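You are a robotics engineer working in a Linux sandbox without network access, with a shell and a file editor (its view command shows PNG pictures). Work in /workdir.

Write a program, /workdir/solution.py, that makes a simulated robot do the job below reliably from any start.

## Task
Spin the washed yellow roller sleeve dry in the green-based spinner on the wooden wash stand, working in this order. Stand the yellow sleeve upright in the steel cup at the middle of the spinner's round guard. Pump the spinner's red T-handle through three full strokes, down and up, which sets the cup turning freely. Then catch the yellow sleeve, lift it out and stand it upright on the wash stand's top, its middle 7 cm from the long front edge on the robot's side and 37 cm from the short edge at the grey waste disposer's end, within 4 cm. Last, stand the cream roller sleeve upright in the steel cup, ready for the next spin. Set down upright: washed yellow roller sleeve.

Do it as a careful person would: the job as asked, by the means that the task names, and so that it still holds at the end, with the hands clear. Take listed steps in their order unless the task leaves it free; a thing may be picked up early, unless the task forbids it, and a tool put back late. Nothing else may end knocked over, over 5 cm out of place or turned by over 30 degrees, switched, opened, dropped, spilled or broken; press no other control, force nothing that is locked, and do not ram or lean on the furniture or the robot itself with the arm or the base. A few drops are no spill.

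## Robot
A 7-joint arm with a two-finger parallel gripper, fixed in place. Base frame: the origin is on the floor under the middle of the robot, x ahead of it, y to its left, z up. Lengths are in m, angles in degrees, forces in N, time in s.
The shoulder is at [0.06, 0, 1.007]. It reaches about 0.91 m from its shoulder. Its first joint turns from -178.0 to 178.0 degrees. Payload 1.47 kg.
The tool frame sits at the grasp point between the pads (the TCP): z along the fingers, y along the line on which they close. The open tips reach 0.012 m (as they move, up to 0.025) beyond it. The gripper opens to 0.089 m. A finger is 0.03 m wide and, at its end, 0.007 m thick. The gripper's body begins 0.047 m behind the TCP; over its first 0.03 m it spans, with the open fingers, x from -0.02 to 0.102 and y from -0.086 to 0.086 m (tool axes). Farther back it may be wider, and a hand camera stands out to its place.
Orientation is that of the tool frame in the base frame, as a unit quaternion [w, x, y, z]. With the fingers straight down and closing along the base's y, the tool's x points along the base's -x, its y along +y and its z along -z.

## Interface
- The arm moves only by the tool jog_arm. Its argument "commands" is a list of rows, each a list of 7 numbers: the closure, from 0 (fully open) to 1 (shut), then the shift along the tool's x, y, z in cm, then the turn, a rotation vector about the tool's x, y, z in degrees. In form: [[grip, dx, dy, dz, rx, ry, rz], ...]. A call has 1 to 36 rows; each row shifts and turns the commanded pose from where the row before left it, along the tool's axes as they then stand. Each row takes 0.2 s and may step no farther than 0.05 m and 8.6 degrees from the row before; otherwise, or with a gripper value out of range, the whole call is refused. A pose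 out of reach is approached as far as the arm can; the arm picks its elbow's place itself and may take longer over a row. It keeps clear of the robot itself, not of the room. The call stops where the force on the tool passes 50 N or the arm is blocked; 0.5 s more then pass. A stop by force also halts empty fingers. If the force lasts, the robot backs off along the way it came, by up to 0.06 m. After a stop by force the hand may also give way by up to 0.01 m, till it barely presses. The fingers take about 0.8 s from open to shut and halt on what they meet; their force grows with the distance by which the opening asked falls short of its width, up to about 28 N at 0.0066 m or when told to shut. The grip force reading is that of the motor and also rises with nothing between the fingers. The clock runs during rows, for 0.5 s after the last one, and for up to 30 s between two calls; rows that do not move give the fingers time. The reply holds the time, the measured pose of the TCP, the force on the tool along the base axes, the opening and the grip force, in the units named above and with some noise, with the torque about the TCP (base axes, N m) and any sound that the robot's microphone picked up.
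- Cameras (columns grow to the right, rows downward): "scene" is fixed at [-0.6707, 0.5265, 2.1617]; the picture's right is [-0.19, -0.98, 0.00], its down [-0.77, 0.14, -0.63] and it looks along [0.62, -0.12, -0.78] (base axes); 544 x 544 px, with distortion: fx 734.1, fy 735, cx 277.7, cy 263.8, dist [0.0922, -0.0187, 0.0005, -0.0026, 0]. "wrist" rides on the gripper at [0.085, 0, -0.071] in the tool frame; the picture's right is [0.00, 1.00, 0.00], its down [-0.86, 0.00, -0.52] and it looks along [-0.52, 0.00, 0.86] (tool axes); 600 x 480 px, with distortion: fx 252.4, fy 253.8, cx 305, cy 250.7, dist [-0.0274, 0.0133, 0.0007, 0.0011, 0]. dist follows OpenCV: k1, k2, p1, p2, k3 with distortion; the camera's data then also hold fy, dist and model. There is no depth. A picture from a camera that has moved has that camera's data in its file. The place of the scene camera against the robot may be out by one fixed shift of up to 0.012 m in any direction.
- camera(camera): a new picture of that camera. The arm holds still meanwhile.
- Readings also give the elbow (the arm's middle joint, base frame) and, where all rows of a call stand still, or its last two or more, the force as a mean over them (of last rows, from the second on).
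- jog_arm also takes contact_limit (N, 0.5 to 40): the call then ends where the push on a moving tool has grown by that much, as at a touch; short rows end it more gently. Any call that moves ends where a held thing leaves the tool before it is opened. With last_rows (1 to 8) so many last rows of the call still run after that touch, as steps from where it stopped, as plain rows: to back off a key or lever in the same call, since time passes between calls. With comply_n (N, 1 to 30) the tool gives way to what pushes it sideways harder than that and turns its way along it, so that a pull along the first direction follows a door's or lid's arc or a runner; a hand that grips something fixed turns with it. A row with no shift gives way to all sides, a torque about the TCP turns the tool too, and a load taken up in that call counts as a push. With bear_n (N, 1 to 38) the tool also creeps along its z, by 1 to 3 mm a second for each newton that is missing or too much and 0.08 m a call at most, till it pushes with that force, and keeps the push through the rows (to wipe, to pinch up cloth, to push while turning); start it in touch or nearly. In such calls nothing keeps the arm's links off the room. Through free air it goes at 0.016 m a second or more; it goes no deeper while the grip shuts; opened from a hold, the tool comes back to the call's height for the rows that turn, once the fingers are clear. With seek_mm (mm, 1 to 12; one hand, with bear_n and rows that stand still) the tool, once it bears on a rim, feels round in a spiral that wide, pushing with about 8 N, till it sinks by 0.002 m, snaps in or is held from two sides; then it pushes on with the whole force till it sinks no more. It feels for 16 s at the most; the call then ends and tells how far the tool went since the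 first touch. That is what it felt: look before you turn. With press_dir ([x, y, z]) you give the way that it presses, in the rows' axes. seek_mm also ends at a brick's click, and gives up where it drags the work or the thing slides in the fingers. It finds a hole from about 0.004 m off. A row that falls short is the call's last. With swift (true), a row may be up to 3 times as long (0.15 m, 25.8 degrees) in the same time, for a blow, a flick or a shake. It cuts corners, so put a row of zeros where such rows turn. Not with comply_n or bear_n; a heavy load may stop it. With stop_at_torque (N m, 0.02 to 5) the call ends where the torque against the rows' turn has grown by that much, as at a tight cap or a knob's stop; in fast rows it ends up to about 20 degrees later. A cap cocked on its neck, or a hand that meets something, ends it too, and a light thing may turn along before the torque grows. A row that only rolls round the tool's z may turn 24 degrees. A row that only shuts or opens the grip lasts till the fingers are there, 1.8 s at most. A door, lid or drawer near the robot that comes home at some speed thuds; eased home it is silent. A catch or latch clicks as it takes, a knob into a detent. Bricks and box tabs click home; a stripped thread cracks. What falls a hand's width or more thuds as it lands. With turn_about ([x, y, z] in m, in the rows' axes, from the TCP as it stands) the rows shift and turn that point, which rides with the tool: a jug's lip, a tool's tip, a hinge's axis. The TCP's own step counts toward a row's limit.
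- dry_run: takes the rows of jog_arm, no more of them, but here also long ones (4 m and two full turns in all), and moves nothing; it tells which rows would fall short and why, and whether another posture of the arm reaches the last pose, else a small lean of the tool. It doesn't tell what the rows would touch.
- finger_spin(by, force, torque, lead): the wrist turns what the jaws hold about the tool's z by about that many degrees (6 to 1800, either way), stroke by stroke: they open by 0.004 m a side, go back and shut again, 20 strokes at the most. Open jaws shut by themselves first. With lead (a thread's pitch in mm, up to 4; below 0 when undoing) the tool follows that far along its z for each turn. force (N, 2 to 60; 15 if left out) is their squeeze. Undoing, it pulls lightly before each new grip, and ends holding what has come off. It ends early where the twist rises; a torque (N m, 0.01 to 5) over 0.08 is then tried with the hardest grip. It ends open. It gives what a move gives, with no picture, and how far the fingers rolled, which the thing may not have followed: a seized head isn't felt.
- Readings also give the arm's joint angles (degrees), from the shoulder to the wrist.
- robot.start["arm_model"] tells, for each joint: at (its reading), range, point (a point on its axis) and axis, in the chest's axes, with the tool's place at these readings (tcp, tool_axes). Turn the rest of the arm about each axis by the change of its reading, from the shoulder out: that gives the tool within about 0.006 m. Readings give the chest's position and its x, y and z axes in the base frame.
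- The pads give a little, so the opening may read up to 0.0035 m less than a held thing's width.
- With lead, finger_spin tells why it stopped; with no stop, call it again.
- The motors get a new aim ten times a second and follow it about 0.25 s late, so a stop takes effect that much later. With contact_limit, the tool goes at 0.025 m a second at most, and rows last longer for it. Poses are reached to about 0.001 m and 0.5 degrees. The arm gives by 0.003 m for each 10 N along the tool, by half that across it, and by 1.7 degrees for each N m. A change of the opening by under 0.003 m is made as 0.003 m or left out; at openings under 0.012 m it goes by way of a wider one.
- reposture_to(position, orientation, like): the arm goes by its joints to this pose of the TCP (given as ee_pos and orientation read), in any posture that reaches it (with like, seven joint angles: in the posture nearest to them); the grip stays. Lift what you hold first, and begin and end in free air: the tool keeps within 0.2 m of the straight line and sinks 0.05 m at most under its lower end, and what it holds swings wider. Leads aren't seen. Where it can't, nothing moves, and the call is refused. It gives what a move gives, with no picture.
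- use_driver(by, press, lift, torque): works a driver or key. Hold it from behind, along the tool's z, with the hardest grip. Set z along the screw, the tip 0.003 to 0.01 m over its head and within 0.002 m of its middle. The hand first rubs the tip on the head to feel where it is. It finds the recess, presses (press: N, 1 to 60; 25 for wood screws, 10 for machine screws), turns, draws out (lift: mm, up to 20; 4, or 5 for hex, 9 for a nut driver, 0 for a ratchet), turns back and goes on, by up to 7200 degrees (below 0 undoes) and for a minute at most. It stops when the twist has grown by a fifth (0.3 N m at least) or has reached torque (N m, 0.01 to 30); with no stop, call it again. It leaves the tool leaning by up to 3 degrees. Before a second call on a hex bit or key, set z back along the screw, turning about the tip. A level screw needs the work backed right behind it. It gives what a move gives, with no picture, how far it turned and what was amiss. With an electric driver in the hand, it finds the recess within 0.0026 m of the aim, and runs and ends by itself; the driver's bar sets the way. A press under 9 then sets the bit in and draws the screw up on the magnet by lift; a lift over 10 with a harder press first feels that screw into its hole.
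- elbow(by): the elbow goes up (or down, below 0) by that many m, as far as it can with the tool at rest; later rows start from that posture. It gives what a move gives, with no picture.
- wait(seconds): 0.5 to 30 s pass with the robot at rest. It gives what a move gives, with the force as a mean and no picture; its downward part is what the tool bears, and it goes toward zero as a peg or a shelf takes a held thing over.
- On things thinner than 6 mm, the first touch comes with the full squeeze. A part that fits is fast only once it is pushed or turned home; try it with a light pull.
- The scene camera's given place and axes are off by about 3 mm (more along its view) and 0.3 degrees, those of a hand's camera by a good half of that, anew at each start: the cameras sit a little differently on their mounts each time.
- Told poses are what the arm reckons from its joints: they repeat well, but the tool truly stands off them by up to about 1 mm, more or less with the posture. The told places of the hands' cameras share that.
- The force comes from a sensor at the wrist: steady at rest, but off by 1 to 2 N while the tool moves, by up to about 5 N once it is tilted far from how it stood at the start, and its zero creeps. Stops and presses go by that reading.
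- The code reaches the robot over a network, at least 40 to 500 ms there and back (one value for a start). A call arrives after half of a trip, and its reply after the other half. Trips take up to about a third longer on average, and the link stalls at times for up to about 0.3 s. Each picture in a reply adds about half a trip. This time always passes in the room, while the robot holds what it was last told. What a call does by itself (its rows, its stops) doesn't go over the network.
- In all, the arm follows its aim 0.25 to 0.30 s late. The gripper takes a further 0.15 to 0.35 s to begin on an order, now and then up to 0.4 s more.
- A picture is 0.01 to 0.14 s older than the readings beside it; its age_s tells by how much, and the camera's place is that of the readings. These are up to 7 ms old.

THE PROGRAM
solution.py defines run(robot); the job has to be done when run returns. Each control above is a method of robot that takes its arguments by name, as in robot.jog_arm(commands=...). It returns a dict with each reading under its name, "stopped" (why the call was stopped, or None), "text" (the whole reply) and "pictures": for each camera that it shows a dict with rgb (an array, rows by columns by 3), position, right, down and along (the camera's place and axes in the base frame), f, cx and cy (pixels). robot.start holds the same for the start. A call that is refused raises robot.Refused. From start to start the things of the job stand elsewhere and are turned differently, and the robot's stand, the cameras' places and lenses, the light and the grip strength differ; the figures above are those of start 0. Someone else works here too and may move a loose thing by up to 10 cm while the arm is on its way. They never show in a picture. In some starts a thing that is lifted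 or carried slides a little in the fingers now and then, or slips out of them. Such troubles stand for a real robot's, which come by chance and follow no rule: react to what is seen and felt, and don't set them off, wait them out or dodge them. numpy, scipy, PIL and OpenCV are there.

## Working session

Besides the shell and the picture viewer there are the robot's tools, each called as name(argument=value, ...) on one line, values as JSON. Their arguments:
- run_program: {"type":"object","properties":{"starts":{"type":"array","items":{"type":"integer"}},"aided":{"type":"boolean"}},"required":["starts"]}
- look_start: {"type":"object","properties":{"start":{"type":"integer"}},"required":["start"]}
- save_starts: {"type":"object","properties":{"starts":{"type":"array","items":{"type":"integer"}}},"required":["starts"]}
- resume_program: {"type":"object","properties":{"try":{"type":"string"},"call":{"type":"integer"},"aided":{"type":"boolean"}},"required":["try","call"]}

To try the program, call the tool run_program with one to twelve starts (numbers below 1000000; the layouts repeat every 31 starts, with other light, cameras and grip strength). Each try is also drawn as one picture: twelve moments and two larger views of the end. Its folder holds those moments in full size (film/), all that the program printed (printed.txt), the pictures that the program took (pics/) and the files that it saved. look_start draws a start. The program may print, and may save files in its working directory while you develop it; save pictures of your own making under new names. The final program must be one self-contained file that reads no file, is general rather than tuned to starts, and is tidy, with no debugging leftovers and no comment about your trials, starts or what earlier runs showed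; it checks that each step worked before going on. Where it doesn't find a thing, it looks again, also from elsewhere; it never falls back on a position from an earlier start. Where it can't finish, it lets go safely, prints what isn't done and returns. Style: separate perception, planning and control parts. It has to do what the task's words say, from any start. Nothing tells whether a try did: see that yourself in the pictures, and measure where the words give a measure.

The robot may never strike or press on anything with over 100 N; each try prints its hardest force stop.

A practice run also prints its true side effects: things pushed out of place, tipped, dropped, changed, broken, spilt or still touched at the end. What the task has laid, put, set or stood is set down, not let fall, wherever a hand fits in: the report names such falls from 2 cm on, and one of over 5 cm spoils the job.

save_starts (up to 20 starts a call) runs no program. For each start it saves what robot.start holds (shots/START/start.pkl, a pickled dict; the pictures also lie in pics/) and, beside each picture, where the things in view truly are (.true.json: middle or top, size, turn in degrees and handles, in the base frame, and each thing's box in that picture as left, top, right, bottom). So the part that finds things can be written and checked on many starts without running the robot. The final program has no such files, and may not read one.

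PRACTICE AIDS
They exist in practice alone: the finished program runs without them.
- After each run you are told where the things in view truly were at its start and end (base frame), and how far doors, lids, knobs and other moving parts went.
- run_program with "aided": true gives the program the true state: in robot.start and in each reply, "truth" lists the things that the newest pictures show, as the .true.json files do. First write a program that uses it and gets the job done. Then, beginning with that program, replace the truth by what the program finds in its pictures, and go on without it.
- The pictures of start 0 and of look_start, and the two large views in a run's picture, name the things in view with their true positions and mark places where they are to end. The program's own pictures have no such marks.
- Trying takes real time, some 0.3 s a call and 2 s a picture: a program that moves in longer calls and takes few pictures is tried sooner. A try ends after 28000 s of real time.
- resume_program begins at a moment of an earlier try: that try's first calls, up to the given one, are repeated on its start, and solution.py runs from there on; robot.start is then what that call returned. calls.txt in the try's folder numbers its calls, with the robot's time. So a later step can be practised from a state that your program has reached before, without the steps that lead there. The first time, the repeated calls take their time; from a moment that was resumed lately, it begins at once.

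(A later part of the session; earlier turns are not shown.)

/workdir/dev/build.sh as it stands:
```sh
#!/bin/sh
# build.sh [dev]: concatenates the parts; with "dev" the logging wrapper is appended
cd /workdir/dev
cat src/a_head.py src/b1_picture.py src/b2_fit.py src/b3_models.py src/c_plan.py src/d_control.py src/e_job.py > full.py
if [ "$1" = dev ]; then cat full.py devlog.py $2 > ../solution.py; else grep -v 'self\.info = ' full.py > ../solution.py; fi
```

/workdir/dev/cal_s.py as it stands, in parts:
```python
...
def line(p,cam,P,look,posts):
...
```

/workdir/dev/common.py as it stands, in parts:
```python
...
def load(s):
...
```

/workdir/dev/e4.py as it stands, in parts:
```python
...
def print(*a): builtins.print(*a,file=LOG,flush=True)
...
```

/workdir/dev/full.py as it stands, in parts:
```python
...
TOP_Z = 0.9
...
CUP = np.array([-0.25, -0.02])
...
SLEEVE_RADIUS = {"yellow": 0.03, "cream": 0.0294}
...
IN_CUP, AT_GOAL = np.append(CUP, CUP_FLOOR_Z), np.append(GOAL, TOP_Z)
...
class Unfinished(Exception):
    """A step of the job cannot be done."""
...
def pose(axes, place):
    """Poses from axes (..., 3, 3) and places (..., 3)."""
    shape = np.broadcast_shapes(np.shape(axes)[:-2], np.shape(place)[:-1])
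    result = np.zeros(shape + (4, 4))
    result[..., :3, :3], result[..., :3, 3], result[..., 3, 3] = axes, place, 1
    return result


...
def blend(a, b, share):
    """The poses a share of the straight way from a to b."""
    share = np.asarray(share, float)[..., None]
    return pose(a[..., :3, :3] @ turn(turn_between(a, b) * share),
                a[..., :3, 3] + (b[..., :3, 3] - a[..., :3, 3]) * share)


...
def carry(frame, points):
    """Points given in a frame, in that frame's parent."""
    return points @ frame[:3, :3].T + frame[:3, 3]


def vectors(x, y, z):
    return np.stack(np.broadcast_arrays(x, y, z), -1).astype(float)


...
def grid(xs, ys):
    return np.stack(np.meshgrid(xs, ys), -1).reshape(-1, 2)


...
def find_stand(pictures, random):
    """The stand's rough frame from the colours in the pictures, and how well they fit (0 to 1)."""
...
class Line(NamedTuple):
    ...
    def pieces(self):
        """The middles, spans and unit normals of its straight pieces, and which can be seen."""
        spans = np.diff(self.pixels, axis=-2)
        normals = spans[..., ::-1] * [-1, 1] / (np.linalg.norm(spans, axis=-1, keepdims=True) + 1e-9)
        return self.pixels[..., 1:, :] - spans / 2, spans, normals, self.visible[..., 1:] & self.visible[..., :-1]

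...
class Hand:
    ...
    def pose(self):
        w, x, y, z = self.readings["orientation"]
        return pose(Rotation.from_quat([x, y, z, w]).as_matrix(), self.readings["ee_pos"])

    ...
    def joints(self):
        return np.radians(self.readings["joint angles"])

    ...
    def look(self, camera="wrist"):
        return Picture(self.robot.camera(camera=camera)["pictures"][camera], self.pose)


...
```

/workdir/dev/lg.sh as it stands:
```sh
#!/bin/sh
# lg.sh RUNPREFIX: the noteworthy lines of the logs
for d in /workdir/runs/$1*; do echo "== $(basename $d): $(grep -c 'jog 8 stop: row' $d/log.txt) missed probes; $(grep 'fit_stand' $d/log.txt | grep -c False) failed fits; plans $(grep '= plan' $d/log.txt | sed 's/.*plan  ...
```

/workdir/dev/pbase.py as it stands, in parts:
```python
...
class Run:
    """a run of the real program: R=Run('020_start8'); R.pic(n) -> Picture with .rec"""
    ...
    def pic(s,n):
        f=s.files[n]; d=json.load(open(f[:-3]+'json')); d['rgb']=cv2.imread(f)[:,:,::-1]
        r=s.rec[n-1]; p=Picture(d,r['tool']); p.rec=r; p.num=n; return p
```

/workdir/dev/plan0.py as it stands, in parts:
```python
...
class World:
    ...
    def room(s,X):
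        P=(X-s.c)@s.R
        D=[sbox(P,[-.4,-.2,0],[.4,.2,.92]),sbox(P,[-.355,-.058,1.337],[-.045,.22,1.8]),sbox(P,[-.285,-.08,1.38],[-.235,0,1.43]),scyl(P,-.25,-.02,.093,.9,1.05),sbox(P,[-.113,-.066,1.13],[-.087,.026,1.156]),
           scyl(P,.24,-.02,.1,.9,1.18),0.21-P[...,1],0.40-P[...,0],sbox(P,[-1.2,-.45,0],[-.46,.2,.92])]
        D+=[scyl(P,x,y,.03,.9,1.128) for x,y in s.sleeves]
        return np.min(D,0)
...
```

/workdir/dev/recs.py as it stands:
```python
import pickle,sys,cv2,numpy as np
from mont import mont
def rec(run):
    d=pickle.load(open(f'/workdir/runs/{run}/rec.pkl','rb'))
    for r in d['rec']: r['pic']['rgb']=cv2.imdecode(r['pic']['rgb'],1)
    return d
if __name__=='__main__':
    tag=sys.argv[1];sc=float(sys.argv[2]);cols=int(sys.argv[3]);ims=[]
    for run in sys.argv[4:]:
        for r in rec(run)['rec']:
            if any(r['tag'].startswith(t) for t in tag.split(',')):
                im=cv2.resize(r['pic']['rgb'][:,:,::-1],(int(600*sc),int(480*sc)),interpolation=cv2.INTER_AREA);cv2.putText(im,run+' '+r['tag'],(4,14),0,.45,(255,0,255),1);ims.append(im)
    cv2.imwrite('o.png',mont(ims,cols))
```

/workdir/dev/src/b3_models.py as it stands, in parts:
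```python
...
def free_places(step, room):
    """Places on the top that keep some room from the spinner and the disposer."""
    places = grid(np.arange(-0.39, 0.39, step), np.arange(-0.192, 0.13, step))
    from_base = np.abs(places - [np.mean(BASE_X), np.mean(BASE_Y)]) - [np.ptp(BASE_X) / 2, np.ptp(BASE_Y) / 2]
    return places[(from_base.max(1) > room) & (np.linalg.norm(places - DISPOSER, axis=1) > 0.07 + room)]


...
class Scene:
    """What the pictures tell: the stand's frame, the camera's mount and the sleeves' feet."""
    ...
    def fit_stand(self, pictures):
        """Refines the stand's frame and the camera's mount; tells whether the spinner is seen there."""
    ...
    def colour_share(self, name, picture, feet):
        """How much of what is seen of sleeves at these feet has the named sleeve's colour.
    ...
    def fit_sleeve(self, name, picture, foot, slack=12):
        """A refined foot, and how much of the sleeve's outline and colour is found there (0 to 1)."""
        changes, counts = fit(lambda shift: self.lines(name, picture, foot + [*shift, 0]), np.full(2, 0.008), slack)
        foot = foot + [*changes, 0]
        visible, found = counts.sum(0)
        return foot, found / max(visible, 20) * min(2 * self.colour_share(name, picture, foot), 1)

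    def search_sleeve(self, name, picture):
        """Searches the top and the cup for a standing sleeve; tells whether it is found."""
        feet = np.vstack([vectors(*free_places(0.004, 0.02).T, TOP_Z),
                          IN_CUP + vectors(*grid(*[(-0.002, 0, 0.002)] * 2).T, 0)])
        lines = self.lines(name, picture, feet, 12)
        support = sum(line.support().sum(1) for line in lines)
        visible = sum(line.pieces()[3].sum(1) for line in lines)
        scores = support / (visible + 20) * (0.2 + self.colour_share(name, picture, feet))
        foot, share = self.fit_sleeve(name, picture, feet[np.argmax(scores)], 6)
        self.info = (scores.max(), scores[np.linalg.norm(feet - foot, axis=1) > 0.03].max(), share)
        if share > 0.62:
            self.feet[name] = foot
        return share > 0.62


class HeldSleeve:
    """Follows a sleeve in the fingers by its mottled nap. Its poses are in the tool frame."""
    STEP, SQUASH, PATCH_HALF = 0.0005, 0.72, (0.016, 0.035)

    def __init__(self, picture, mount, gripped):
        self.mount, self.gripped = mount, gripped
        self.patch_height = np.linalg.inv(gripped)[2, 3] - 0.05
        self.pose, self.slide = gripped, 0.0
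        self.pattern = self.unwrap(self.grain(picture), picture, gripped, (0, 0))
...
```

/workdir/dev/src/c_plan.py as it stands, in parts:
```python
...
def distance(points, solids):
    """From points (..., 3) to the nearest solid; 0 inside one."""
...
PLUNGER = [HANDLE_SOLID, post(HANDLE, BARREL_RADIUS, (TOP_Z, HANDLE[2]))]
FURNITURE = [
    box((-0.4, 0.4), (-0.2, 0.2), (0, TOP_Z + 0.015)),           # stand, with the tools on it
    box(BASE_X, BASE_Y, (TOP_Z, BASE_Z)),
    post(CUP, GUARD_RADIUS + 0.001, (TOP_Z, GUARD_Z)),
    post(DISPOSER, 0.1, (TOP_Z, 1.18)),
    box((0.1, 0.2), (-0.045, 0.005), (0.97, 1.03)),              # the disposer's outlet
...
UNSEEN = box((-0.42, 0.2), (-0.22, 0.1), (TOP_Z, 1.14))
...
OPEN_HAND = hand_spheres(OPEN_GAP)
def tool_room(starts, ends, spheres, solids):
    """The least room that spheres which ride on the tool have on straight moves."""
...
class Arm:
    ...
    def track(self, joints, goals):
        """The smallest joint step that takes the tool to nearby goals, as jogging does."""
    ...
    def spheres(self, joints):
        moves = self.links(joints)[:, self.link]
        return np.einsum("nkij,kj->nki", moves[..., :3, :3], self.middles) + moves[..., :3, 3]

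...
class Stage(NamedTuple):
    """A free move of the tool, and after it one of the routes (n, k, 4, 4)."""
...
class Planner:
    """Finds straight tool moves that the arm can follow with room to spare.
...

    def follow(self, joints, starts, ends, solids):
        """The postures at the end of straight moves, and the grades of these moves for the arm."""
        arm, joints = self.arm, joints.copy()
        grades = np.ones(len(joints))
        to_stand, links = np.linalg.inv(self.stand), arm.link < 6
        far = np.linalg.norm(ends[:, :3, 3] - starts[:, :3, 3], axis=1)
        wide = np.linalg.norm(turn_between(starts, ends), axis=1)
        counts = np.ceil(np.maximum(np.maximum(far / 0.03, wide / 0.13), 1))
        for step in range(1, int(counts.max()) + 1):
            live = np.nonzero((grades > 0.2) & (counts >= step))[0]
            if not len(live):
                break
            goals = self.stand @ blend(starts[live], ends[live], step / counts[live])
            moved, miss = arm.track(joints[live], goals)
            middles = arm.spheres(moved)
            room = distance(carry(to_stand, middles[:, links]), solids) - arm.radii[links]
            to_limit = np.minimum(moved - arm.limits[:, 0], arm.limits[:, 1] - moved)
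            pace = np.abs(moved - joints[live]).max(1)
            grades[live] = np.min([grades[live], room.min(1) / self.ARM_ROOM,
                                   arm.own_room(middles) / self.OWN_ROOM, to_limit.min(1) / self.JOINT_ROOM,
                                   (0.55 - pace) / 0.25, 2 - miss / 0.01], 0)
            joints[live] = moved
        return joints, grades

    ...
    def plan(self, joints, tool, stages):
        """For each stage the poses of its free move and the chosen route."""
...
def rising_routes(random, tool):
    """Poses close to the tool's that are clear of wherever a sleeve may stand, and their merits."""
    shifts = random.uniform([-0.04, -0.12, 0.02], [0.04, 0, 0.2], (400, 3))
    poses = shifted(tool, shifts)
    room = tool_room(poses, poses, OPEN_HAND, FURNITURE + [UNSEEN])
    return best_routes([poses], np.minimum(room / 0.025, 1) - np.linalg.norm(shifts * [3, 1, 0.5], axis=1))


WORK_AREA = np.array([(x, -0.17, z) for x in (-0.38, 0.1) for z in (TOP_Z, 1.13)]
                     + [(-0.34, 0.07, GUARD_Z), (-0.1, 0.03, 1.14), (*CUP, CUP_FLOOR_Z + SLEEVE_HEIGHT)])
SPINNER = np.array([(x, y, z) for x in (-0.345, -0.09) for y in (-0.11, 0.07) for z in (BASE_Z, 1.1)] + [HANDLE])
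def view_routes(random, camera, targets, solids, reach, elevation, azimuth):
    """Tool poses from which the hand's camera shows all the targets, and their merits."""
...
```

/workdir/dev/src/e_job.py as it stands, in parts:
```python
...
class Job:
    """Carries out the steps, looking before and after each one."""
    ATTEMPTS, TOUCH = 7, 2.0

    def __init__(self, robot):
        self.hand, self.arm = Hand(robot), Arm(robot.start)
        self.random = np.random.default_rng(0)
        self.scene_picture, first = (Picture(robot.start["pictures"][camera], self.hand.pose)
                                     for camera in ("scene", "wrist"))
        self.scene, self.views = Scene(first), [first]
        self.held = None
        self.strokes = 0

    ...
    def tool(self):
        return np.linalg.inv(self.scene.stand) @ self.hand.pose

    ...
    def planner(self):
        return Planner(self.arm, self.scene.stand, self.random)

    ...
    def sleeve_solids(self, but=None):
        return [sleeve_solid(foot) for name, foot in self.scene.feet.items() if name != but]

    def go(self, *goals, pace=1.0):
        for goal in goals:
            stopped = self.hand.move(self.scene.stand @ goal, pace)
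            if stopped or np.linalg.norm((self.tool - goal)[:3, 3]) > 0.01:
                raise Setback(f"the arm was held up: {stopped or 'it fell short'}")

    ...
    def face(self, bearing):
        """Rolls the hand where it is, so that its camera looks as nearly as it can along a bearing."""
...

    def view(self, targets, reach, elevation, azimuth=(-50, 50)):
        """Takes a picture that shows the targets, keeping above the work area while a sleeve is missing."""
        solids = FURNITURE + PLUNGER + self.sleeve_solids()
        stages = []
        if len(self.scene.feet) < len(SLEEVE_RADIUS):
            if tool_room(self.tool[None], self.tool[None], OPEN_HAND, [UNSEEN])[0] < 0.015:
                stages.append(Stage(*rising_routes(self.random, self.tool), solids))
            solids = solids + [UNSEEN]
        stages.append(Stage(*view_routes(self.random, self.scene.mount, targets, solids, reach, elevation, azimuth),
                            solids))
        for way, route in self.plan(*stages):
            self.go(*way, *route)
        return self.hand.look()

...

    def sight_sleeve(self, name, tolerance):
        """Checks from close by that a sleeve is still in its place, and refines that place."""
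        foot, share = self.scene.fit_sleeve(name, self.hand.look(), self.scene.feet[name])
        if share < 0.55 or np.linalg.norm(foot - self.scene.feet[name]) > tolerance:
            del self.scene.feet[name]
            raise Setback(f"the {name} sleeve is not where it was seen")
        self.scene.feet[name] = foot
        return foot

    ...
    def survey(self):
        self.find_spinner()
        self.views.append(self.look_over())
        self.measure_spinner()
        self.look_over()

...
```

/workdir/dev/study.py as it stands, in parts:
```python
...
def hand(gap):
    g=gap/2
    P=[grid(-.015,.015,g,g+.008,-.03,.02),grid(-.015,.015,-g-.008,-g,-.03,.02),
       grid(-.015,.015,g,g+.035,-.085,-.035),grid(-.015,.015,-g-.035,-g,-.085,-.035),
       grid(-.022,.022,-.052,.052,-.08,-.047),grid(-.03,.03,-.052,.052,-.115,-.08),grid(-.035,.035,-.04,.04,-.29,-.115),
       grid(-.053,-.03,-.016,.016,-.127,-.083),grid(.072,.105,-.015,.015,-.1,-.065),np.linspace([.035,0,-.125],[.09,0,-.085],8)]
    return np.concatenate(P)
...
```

```bash
cd /workdir/dev; python - <<'EOF'
p='src/b3_models.py';s=open(p).read()
s=s.replace("np.arange(-0.192, 0.13, step))","np.arange(-0.192, 0.06, step))")
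i=s.index('    def search_sleeve');j=s.index('class HeldSleeve')
s=s[:i]+'''    def likely_feet(self, name, picture):
        """The places on the top and in the cup where the picture most suggests the sleeve."""
        for feet in (vectors(*free_places(0.004, 0.02).T, TOP_Z), IN_CUP + vectors(*grid(*[(-0.002, 0, 0.002)] * 2).T, 0)):
            lines = self.lines(name, picture, feet, 12)
            support = sum(line.support().sum(1) for line in lines)
            visible = sum(line.pieces()[3].sum(1) for line in lines)
            yield feet[np.argmax(support / (visible + 20) * (0.2 + self.colour_share(name, picture, feet)))]

    def search_sleeve(self, name, picture):
        """Looks for a standing sleeve where it was last, else everywhere; tells whether it is found."""
        share = 0
        if name in self.feet:
            foot, share = self.fit_sleeve(name, picture, self.feet.pop(name), 6)
        if share < 0.75:
            foot, share = max((self.fit_sleeve(name, picture, foot, 6) for foot in self.likely_feet(name, picture)),
                              key=lambda fitted: fitted[1])
        self.info = (share,)
        if share > 0.68:
            self.feet[name] = foot
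        return name in self.feet


'''+s[j:]
open(p,'w').write(s)

p='src/c_plan.py';s=open(p).read()
s=s.replace('''    def follow(self, joints, starts, ends, solids):
        """The postures''','''    def widened(self, solids, joints, by):
        """The solids, each grown by as much as leaves the arm in this posture its room."""
        middles = carry(np.linalg.inv(self.stand), self.arm.spheres(joints[None])[0])
        spare = [(distance(middles, [solid]) - self.arm.radii).min() - self.ARM_ROOM for solid in solids]
        return list(solids + np.outer(np.clip(0.7 * np.array(spare), 0, by), [0, 0, 0, 0, 0, 1, 1]))

    def follow(self, joints, starts, ends, solids):
        """The postures''')
open(p,'w').write(s)

p='src/e_job.py';s=open(p).read()
i=s.index('    def view(self');j=s.index('    def sight_sleeve')
s=s[:i]+'''    def view(self, targets, reach, elevation, azimuth, doubt=0.0):
        """Takes a picture that shows the targets, with room for doubt about where the furniture is.

        While a sleeve is missing, the arm keeps above wherever it may stand.
        """
        solids = FURNITURE + PLUNGER + self.sleeve_solids()
        stages = []
        if len(self.scene.feet) < len(SLEEVE_RADIUS):
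            if tool_room(self.tool[None], self.tool[None], OPEN_HAND, [UNSEEN])[0] < 0.015:
                stages.append(Stage(*rising_routes(self.random, self.tool), solids))
            solids = solids + [UNSEEN]
        solids = self.planner.widened(solids, self.hand.joints, doubt)
        stages.append(Stage(*view_routes(self.random, self.scene.mount, targets, solids, reach, elevation, azimuth),
                            solids))
        for way, route in self.plan(*stages):
            self.go(*way, *route)
        return self.hand.look()

    def guess_stand(self):
        """Places the stand by the colours in all views so far; tells whether they fit well enough to go by."""
        self.scene.stand, quality = find_stand([self.scene_picture] + self.views, self.random)
        return quality > 0.4

    def find_spinner(self):
        """Finds the stand by its colours and then by its edges, from one side after another if need be."""
        for offset in np.radians([0, 120, -120]):
            if self.guess_stand():
                break
            x, y = CUP - self.tool[:2, 3]
            self.face(np.arctan2(y, x) + offset)
            self.views.append(self.hand.look())
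        for azimuth, doubt in zip(self.AZIMUTHS, (0.08, 0.06, 0.04, 0.02)):
            with suppress(Setback):
                self.views.append(self.view(WORK_AREA, (0.42, 0.62), (35, 65), azimuth, doubt))
                if self.guess_stand() and self.scene.fit_stand(self.views[1:]):
                    return
        raise Unfinished("the spinner was not found")

    def see_sleeves(self, picture):
        return all([self.scene.search_sleeve(name, picture) for name in SLEEVE_RADIUS])

    def look_over(self):
        """Finds both sleeves, from one side after another if need be."""
        for azimuth in self.AZIMUTHS:
            with suppress(Setback):
                if self.see_sleeves(self.view(WORK_AREA, (0.35, 0.6), (35, 65), azimuth)):
                    return
        raise Unfinished("the sleeves are not both seen standing on the wash stand")

    def measure_spinner(self):
        """Refines the cup's place and the camera's mount from two near views."""
        for azimuth in ((-45, -5), (5, 45)):
            with suppress(Setback):
                self.views.append(self.view(SPINNER, (0.27, 0.38), (45, 70), azimuth))
        if not self.scene.fit_stand(self.views[1:]):
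            raise Unfinished("the spinner is not where it was seen")

'''+s[j:]
s=s.replace('''    ATTEMPTS, TOUCH = 7, 2.0
''','''    ATTEMPTS, TOUCH = 7, 2.0
    AZIMUTHS = (-50, 50), (10, 55), (-55, -10), (-20, 20)
''')
s=s.replace('''        self.views.append(self.look_over())
        self.measure_spinner()''','''        self.see_sleeves(self.views[-1])
        self.measure_spinner()''')
open(p,'w').write(s)
EOF
cat > tfind.py <<'EOF'
import sys,time
sys.argv+=[]
exec(open('full.py').read())
from common import load
np.set_printoptions(precision=3,suppress=True,linewidth=170)
class Fake:
    Refused=ValueError
    def __init__(s,d): s.start=d
for st in range(int(sys.argv[1]),int(sys.argv[2]),int(sys.argv[3])):
    d,th,R,c=load(st);true=pose(R,c)
    job=Job(Fake(d));job.scene.stand,q=find_stand([job.scene_picture]+job.views,job.random)
    E=np.linalg.inv(true)@job.scene.stand
    err=np.linalg.norm(carry(E,IN_CUP)-IN_CUP);yaw=np.degrees(np.arctan2(E[1,0],E[0,0]))
    goals=[];job.go=lambda *g,**k:goals.extend(g);job.hand.look=lambda:None
    t=time.time()
    try: job.view(WORK_AREA,(0.42,0.62),(35,65),(-50,50),0.08)
    except Setback as e: print(st,'FAIL',e,q,err,yaw);continue
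    t=time.time()-t
    P=Planner(job.arm,true,job.random);P.ARM_ROOM=.3;T=E@job.tool;jq=job.hand.joints[None];room=9
    S=FURNITURE+[UNSEEN]
    def rm(jq): return (distance(carry(np.linalg.inv(true),job.arm.spheres(jq)[0]),S)-job.arm.radii).min()
    r0=rm(jq)
    for g in goals:
        for k in range(1,31):
            jq,_=job.arm.track(jq,(true@blend(T,E@g,k/30))[None]);room=min(room,rm(jq))
        T=E@g
    cam=T@job.scene.mount;v=(SPINNER-cam[:3,3])@cam[:3,:3];v=v[:,:2]/v[:,2:]
    print(st,'q %.2f err %.0f yaw %.1f'%(q,err*1e3,yaw),'n',len(goals),'room0 %.3f room %.3f'%(r0,room),'t %.1f'%t,'spinner in view',abs(v[:,0]).max().round(2),v[:,1].min().round(2),v[:,1].max().round(2),flush=True)
EOF
./build.sh dev; export OMP_NUM_THREADS=1 OPENBLAS_NUM_THREADS=1; python tfind.py 0 100 2 > o1.txt 2>&1 & python tfind.py 1 100 2 > o2.txt 2>&1; wait; cat o1.txt o2.txt | grep -c .; grep -h FAIL o1.txt o2.txt; cat o1.txt o2.txt | sort -k13,13n | head -12; echo; cat o1.txt o2.txt | sort -k3,3n | head -8; echo;  cat o1.txt o2.txt | sort -k5,5nr | head -8; echo;  cat o1.txt o2.txt | sort -k15,15nr | head -4
```

```text
100
33 q 0.83 err 7 yaw -0.3 n 1 room0 0.053 room 0.057 t 0.2 spinner in view 0.67 -0.57 0.03
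17 q 0.84 err 16 yaw -2.0 n 1 room0 0.070 room 0.073 t 0.3 spinner in view 0.55 -0.43 0.02
91 q 0.80 err 10 yaw -0.4 n 2 room0 0.077 room 0.077 t 0.2 spinner in view 0.44 -0.68 -0.01
12 q 0.89 err 5 yaw -0.6 n 1 room0 0.076 room 0.078 t 0.2 spinner in view 0.53 -0.47 0.07
95 q 0.82 err 24 yaw -3.9 n 1 room0 0.076 room 0.083 t 0.3 spinner in view 0.44 -0.78 -0.14
43 q 0.74 err 12 yaw -1.5 n 1 room0 0.088 room 0.088 t 0.8 spinner in view 0.39 -0.86 -0.18
64 q 0.89 err 9 yaw -1.3 n 1 room0 0.093 room 0.100 t 0.3 spinner in view 0.39 -0.68 -0.06
41 q 0.90 err 5 yaw -0.1 n 1 room0 0.100 room 0.101 t 0.2 spinner in view 0.51 -0.6 -0.07
22 q 0.82 err 11 yaw -1.0 n 1 room0 0.108 room 0.106 t 0.3 spinner in view 0.69 -0.58 0.03
74 q 0.78 err 9 yaw -1.1 n 1 room0 0.112 room 0.113 t 0.2 spinner in view 0.39 -0.48 0.08
62 q 0.89 err 14 yaw 0.3 n 1 room0 0.113 room 0.115 t 0.3 spinner in view 0.31 -0.61 -0.06
21 q 0.77 err 11 yaw 0.1 n 1 room0 0.118 room 0.118 t 0.3 spinner in view 0.38 -0.78 -0.2

96 q 0.47 err 33 yaw 11.8 n 1 room0 0.134 room 0.139 t 0.3 spinner in view 0.36 -0.47 0.01
45 q 0.51 err 43 yaw 1.3 n 1 room0 0.170 room 0.155 t 0.3 spinner in view 0.44 -0.56 -0.01
61 q 0.61 err 6 yaw 0.5 n 1 room0 0.261 room 0.243 t 0.3 spinner in view 0.55 -0.68 -0.21
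49 q 0.65 err 3 yaw -0.0 n 1 room0 0.226 room 0.130 t 0.3 spinner in view 0.62 -0.6 -0.04
25 q 0.66 err 10 yaw 0.2 n 1 room0 0.258 room 0.217 t 0.2 spinner in view 0.71 -0.5 0.09
34 q 0.69 err 2 yaw -0.9 n 1 room0 0.134 room 0.134 t 0.3 spinner in view 0.44 -0.89 -0.23
14 q 0.71 err 70 yaw 1.1 n 1 room0 0.170 room 0.135 t 0.3 spinner in view 0.6 -0.72 -0.03
86 q 0.71 err 21 yaw 0.1 n 1 room0 0.118 room 0.118 t 0.3 spinner in view 0.34 -0.77 -0.18

14 q 0.71 err 70 yaw 1.1 n 1 room0 0.170 room 0.135 t 0.3 spinner in view 0.6 -0.72 -0.03
45 q 0.51 err 43 yaw 1.3 n 1 room0 0.170 room 0.155 t 0.3 spinner in view 0.44 -0.56 -0.01
58 q 0.74 err 37 yaw -0.9 n 1 room0 0.151 room 0.151 t 0.3 spinner in view 0.54 -0.59 -0.06
96 q 0.47 err 33 yaw 11.8 n 1 room0 0.134 room 0.139 t 0.3 spinner in view 0.36 -0.47 0.01
95 q 0.82 err 24 yaw -3.9 n 1 room0 0.076 room 0.083 t 0.3 spinner in view 0.44 -0.78 -0.14
24 q 0.78 err 22 yaw -0.7 n 1 room0 0.119 room 0.119 t 0.3 spinner in view 0.41 -0.65 -0.12
86 q 0.71 err 21 yaw 0.1 n 1 room0 0.118 room 0.118 t 0.3 spinner in view 0.34 -0.77 -0.18
11 q 0.78 err 20 yaw -0.9 n 1 room0 0.216 room 0.214 t 0.3 spinner in view 0.57 -0.64 0.02

43 q 0.74 err 12 yaw -1.5 n 1 room0 0.088 room 0.088 t 0.8 spinner in view 0.39 -0.86 -0.18
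1 q 0.85 err 2 yaw -0.5 n 1 room0 0.219 room 0.199 t 0.3 spinner in view 0.53 -0.65 -0.03
11 q 0.78 err 20 yaw -0.9 n 1 room0 0.216 room 0.214 t 0.3 spinner in view 0.57 -0.64 0.02
14 q 0.71 err 70 yaw 1.1 n 1 room0 0.170 room 0.135 t 0.3 spinner in view 0.6 -0.72 -0.03
```

```bash
cd /workdir/dev; cat > tsearch.py <<'EOF'
from pbase import *
import re
for run in sys.argv[1:]:
    R=Run(run);out=[]
    log=open(R.dir+'/log.txt').read()
    for n in sorted(set(map(int,re.findall(r'search_sleeve yellow pic(\d+)',log)))):
        p=R.pic(n);S=Scene(p);S.stand,S.mount=p.rec['stand'],p.rec['mount']
        if n<3: continue
        line=''
        for name in SLEEVE_RADIUS:
            c=[S.fit_sleeve(name,p,f,6) for f in S.likely_feet(name,p)]
            ok=S.search_sleeve(name,p)
            old=re.search(r'search_sleeve %s pic%d \w+ \[.*?\] (\[.*?\]|None)'%(name,n),log).group(1)
            old=None if old=='None' else np.array(old[1:-1].split(),float)
            d=np.linalg.norm(S.feet[name]-old) if ok and old is not None else -1
            line+=' %.2f/%.2f'%(c[0][1],c[1][1])+('' if 0<=d<.004 else f' !!{S.feet.get(name)} was {old}')
        out.append(f'{n}:{line}')
    print(run[4:],' | '.join(out),flush=True)
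EOF
export OMP_NUM_THREADS=1 OPENBLAS_NUM_THREADS=1; python tsearch.py 021_start{124,126,127,128,129} > o1.txt 2>&1 & python tsearch.py 021_start{130,131,136,146,15} > o2.txt 2>&1; wait; cat o1.txt o2.txt
```

```text
start124 3: 0.98/0.02 0.96/0.34 | 6: 0.94/0.01 0.94/0.29 | 16: 0.36/0.88 0.93/0.75 | 20: 0.49/0.90 0.93/0.85 | 32: 1.00/0.02 0.94/0.44 | 41: 0.94/0.04 0.20/0.93
start126 5: 0.95/0.02 0.86/0.41 | 18: 0.65/0.88 0.79/0.45 | 22: 0.03/0.92 0.86/0.85 | 33: 0.93/0.02 0.74/0.53 | 43: 0.93/0.03 0.58/0.90 !![-0.25  -0.019  0.952] was [-0.318  0.106  0.9  ] | 45: 0.92/0.04 0.20/0.93
start127 3: 0.98/0.02 0.96/0.31 | 6: 0.85/0.01 0.96/0.28 | 16: 0.70/0.92 0.98/0.55 | 20: 0.50/0.90 0.96/0.55 | 33: 0.98/0.02 0.85/0.46 | 42: 1.00/0.04 0.20/0.98
start128 5: 0.99/0.02 0.93/0.47 | 15: 0.42/0.98 0.93/1.00 !![-0.249 -0.017  0.952] was [-0.171 -0.16   0.9  ] | 19: 0.76/0.83 0.94/0.03 | 31: 0.98/0.01 0.93/0.41 | 40: 0.96/0.03 0.55/0.90 !![-0.249 -0.017  0.952] was [-0.26   0.116  0.9  ] | 42: 0.95/0.04 0.54/0.97
start129 5: 0.98/0.01 0.95/0.34 | 14: 0.03/0.90 0.95/0.03 | 18: 0.62/0.98 0.92/0.70 | 29: 0.95/0.02 0.87/0.54 | 38: 0.98/0.04 0.68/0.95
start130 3: 1.00/0.02 0.98/0.59 | 6: 1.00/0.02 0.93/0.32 | 18: 0.03/0.92 0.99/0.60 | 22: 0.52/0.98 0.60/0.05 !!None was None | 23: 0.82/0.95 0.95/0.60 | 34: 0.93/0.02 0.89/0.42 | 44: 0.94/0.04 0.68/0.97
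start131 5: 0.86/0.01 0.94/0.17 | 15: 0.03/0.93 0.88/0.75 | 19: 0.03/0.92 0.95/0.60 | 30: 0.92/0.01 0.92/0.25 | 40: 0.85/0.03 0.44/0.80
start136 3: 0.96/0.01 0.99/0.36 | 6: 0.84/0.02 0.95/0.46 | 16: 0.03/0.92 0.94/0.50 | 20: 0.03/1.00 0.89/0.60 | 31: 0.96/0.02 0.93/0.47 | 40: 0.89/0.04 0.41/0.95
start146 3: 0.96/0.01 0.96/0.19 | 6: 0.93/0.01 0.95/0.29 | 7: 0.94/0.01 0.96/0.34 | 16: 0.89/0.02 0.81/0.42 | 26: 0.03/0.81 0.86/0.45 | 30: 0.03/0.93 0.88/0.75 | 40: 0.87/0.01 0.91/0.27 | 49: 0.96/0.03 0.74/0.97
start15 5: 0.94/0.01 0.94/0.32 | 18: 0.61/1.00 0.93/0.60 | 22: 0.61/0.97 0.85/0.10 | 33: 0.93/0.01 0.92/0.19 | 44: 0.92/0.04 0.59/0.98 !![-0.251 -0.021  0.952] was [-0.297  0.127  0.9  ] | 45: 0.99/0.04 0.67/0.97
```

```bash
cd /workdir/dev; python - <<'EOF'
p='src/b3_models.py';s=open(p).read()
s=s.replace('''        visible, found = counts.sum(0)
        return foot, found / max(visible, 20) * min(2 * self.colour_share(name, picture, foot), 1)
''','''        visible, found = counts.sum(0)
        if any(np.linalg.norm((other - foot)[:2]) < 0.04 for key, other in self.feet.items() if key != name):
            found = 0
        return foot, found / max(visible, 20) * min(2 * self.colour_share(name, picture, foot), 1)
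''')
s=s.replace('''        for feet in (vectors(*free_places(0.004, 0.02).T, TOP_Z), IN_CUP + vectors(*grid(*[(-0.002, 0, 0.002)] * 2).T, 0)):
''','''        on_top, play = free_places(0.004, 0.02), grid((-0.002, 0, 0.002), (-0.002, 0, 0.002))
        for feet in vectors(*on_top.T, TOP_Z), IN_CUP + vectors(*play.T, 0):
''')
open(p,'w').write(s)
p='src/e_job.py';s=open(p).read()
s=s.replace('''        return all([self.scene.search_sleeve(name, picture) for name in SLEEVE_RADIUS])''','''        """The yellow sleeve, whose colour is plain, is looked for first; the cream one is the other."""
        return self.scene.search_sleeve("yellow", picture) and self.scene.search_sleeve("cream", picture)''')
open(p,'w').write(s)
EOF
sed -i "s|search \$(grep 'search_sleeve' \$d/log.txt . sed 's/.\*, \\\\(\[0-9.\]\*\\\\)\\\\\] .\*/\\\\1/'|search \$(grep 'search_sleeve' \$d/log.txt \| awk '{print \$8}' \| tr -d '[]'|" lg.sh; grep -o "search .*sort -n | head -2|" lg.sh
./build.sh dev; export OMP_NUM_THREADS=1; python tsearch.py 021_start128; cd ..; python -c "import solution"; rm -f log.txt
```

```text
search $(grep 'search_sleeve' $d/log.txt | awk '{print $8}' | tr -d '[]' | sort -n | head -2|
start128 5: 0.99/0.02 0.93/0.47 | 15: 0.42/0.98 0.93/0.00 | 19: 0.76/0.83 0.94/0.00 | 31: 0.98/0.01 0.93/0.41 | 40: 0.96/0.03 0.55/0.90 !![-0.249 -0.017  0.952] was [-0.26   0.116  0.9  ] | 42: 0.95/0.04 0.54/0.97
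```

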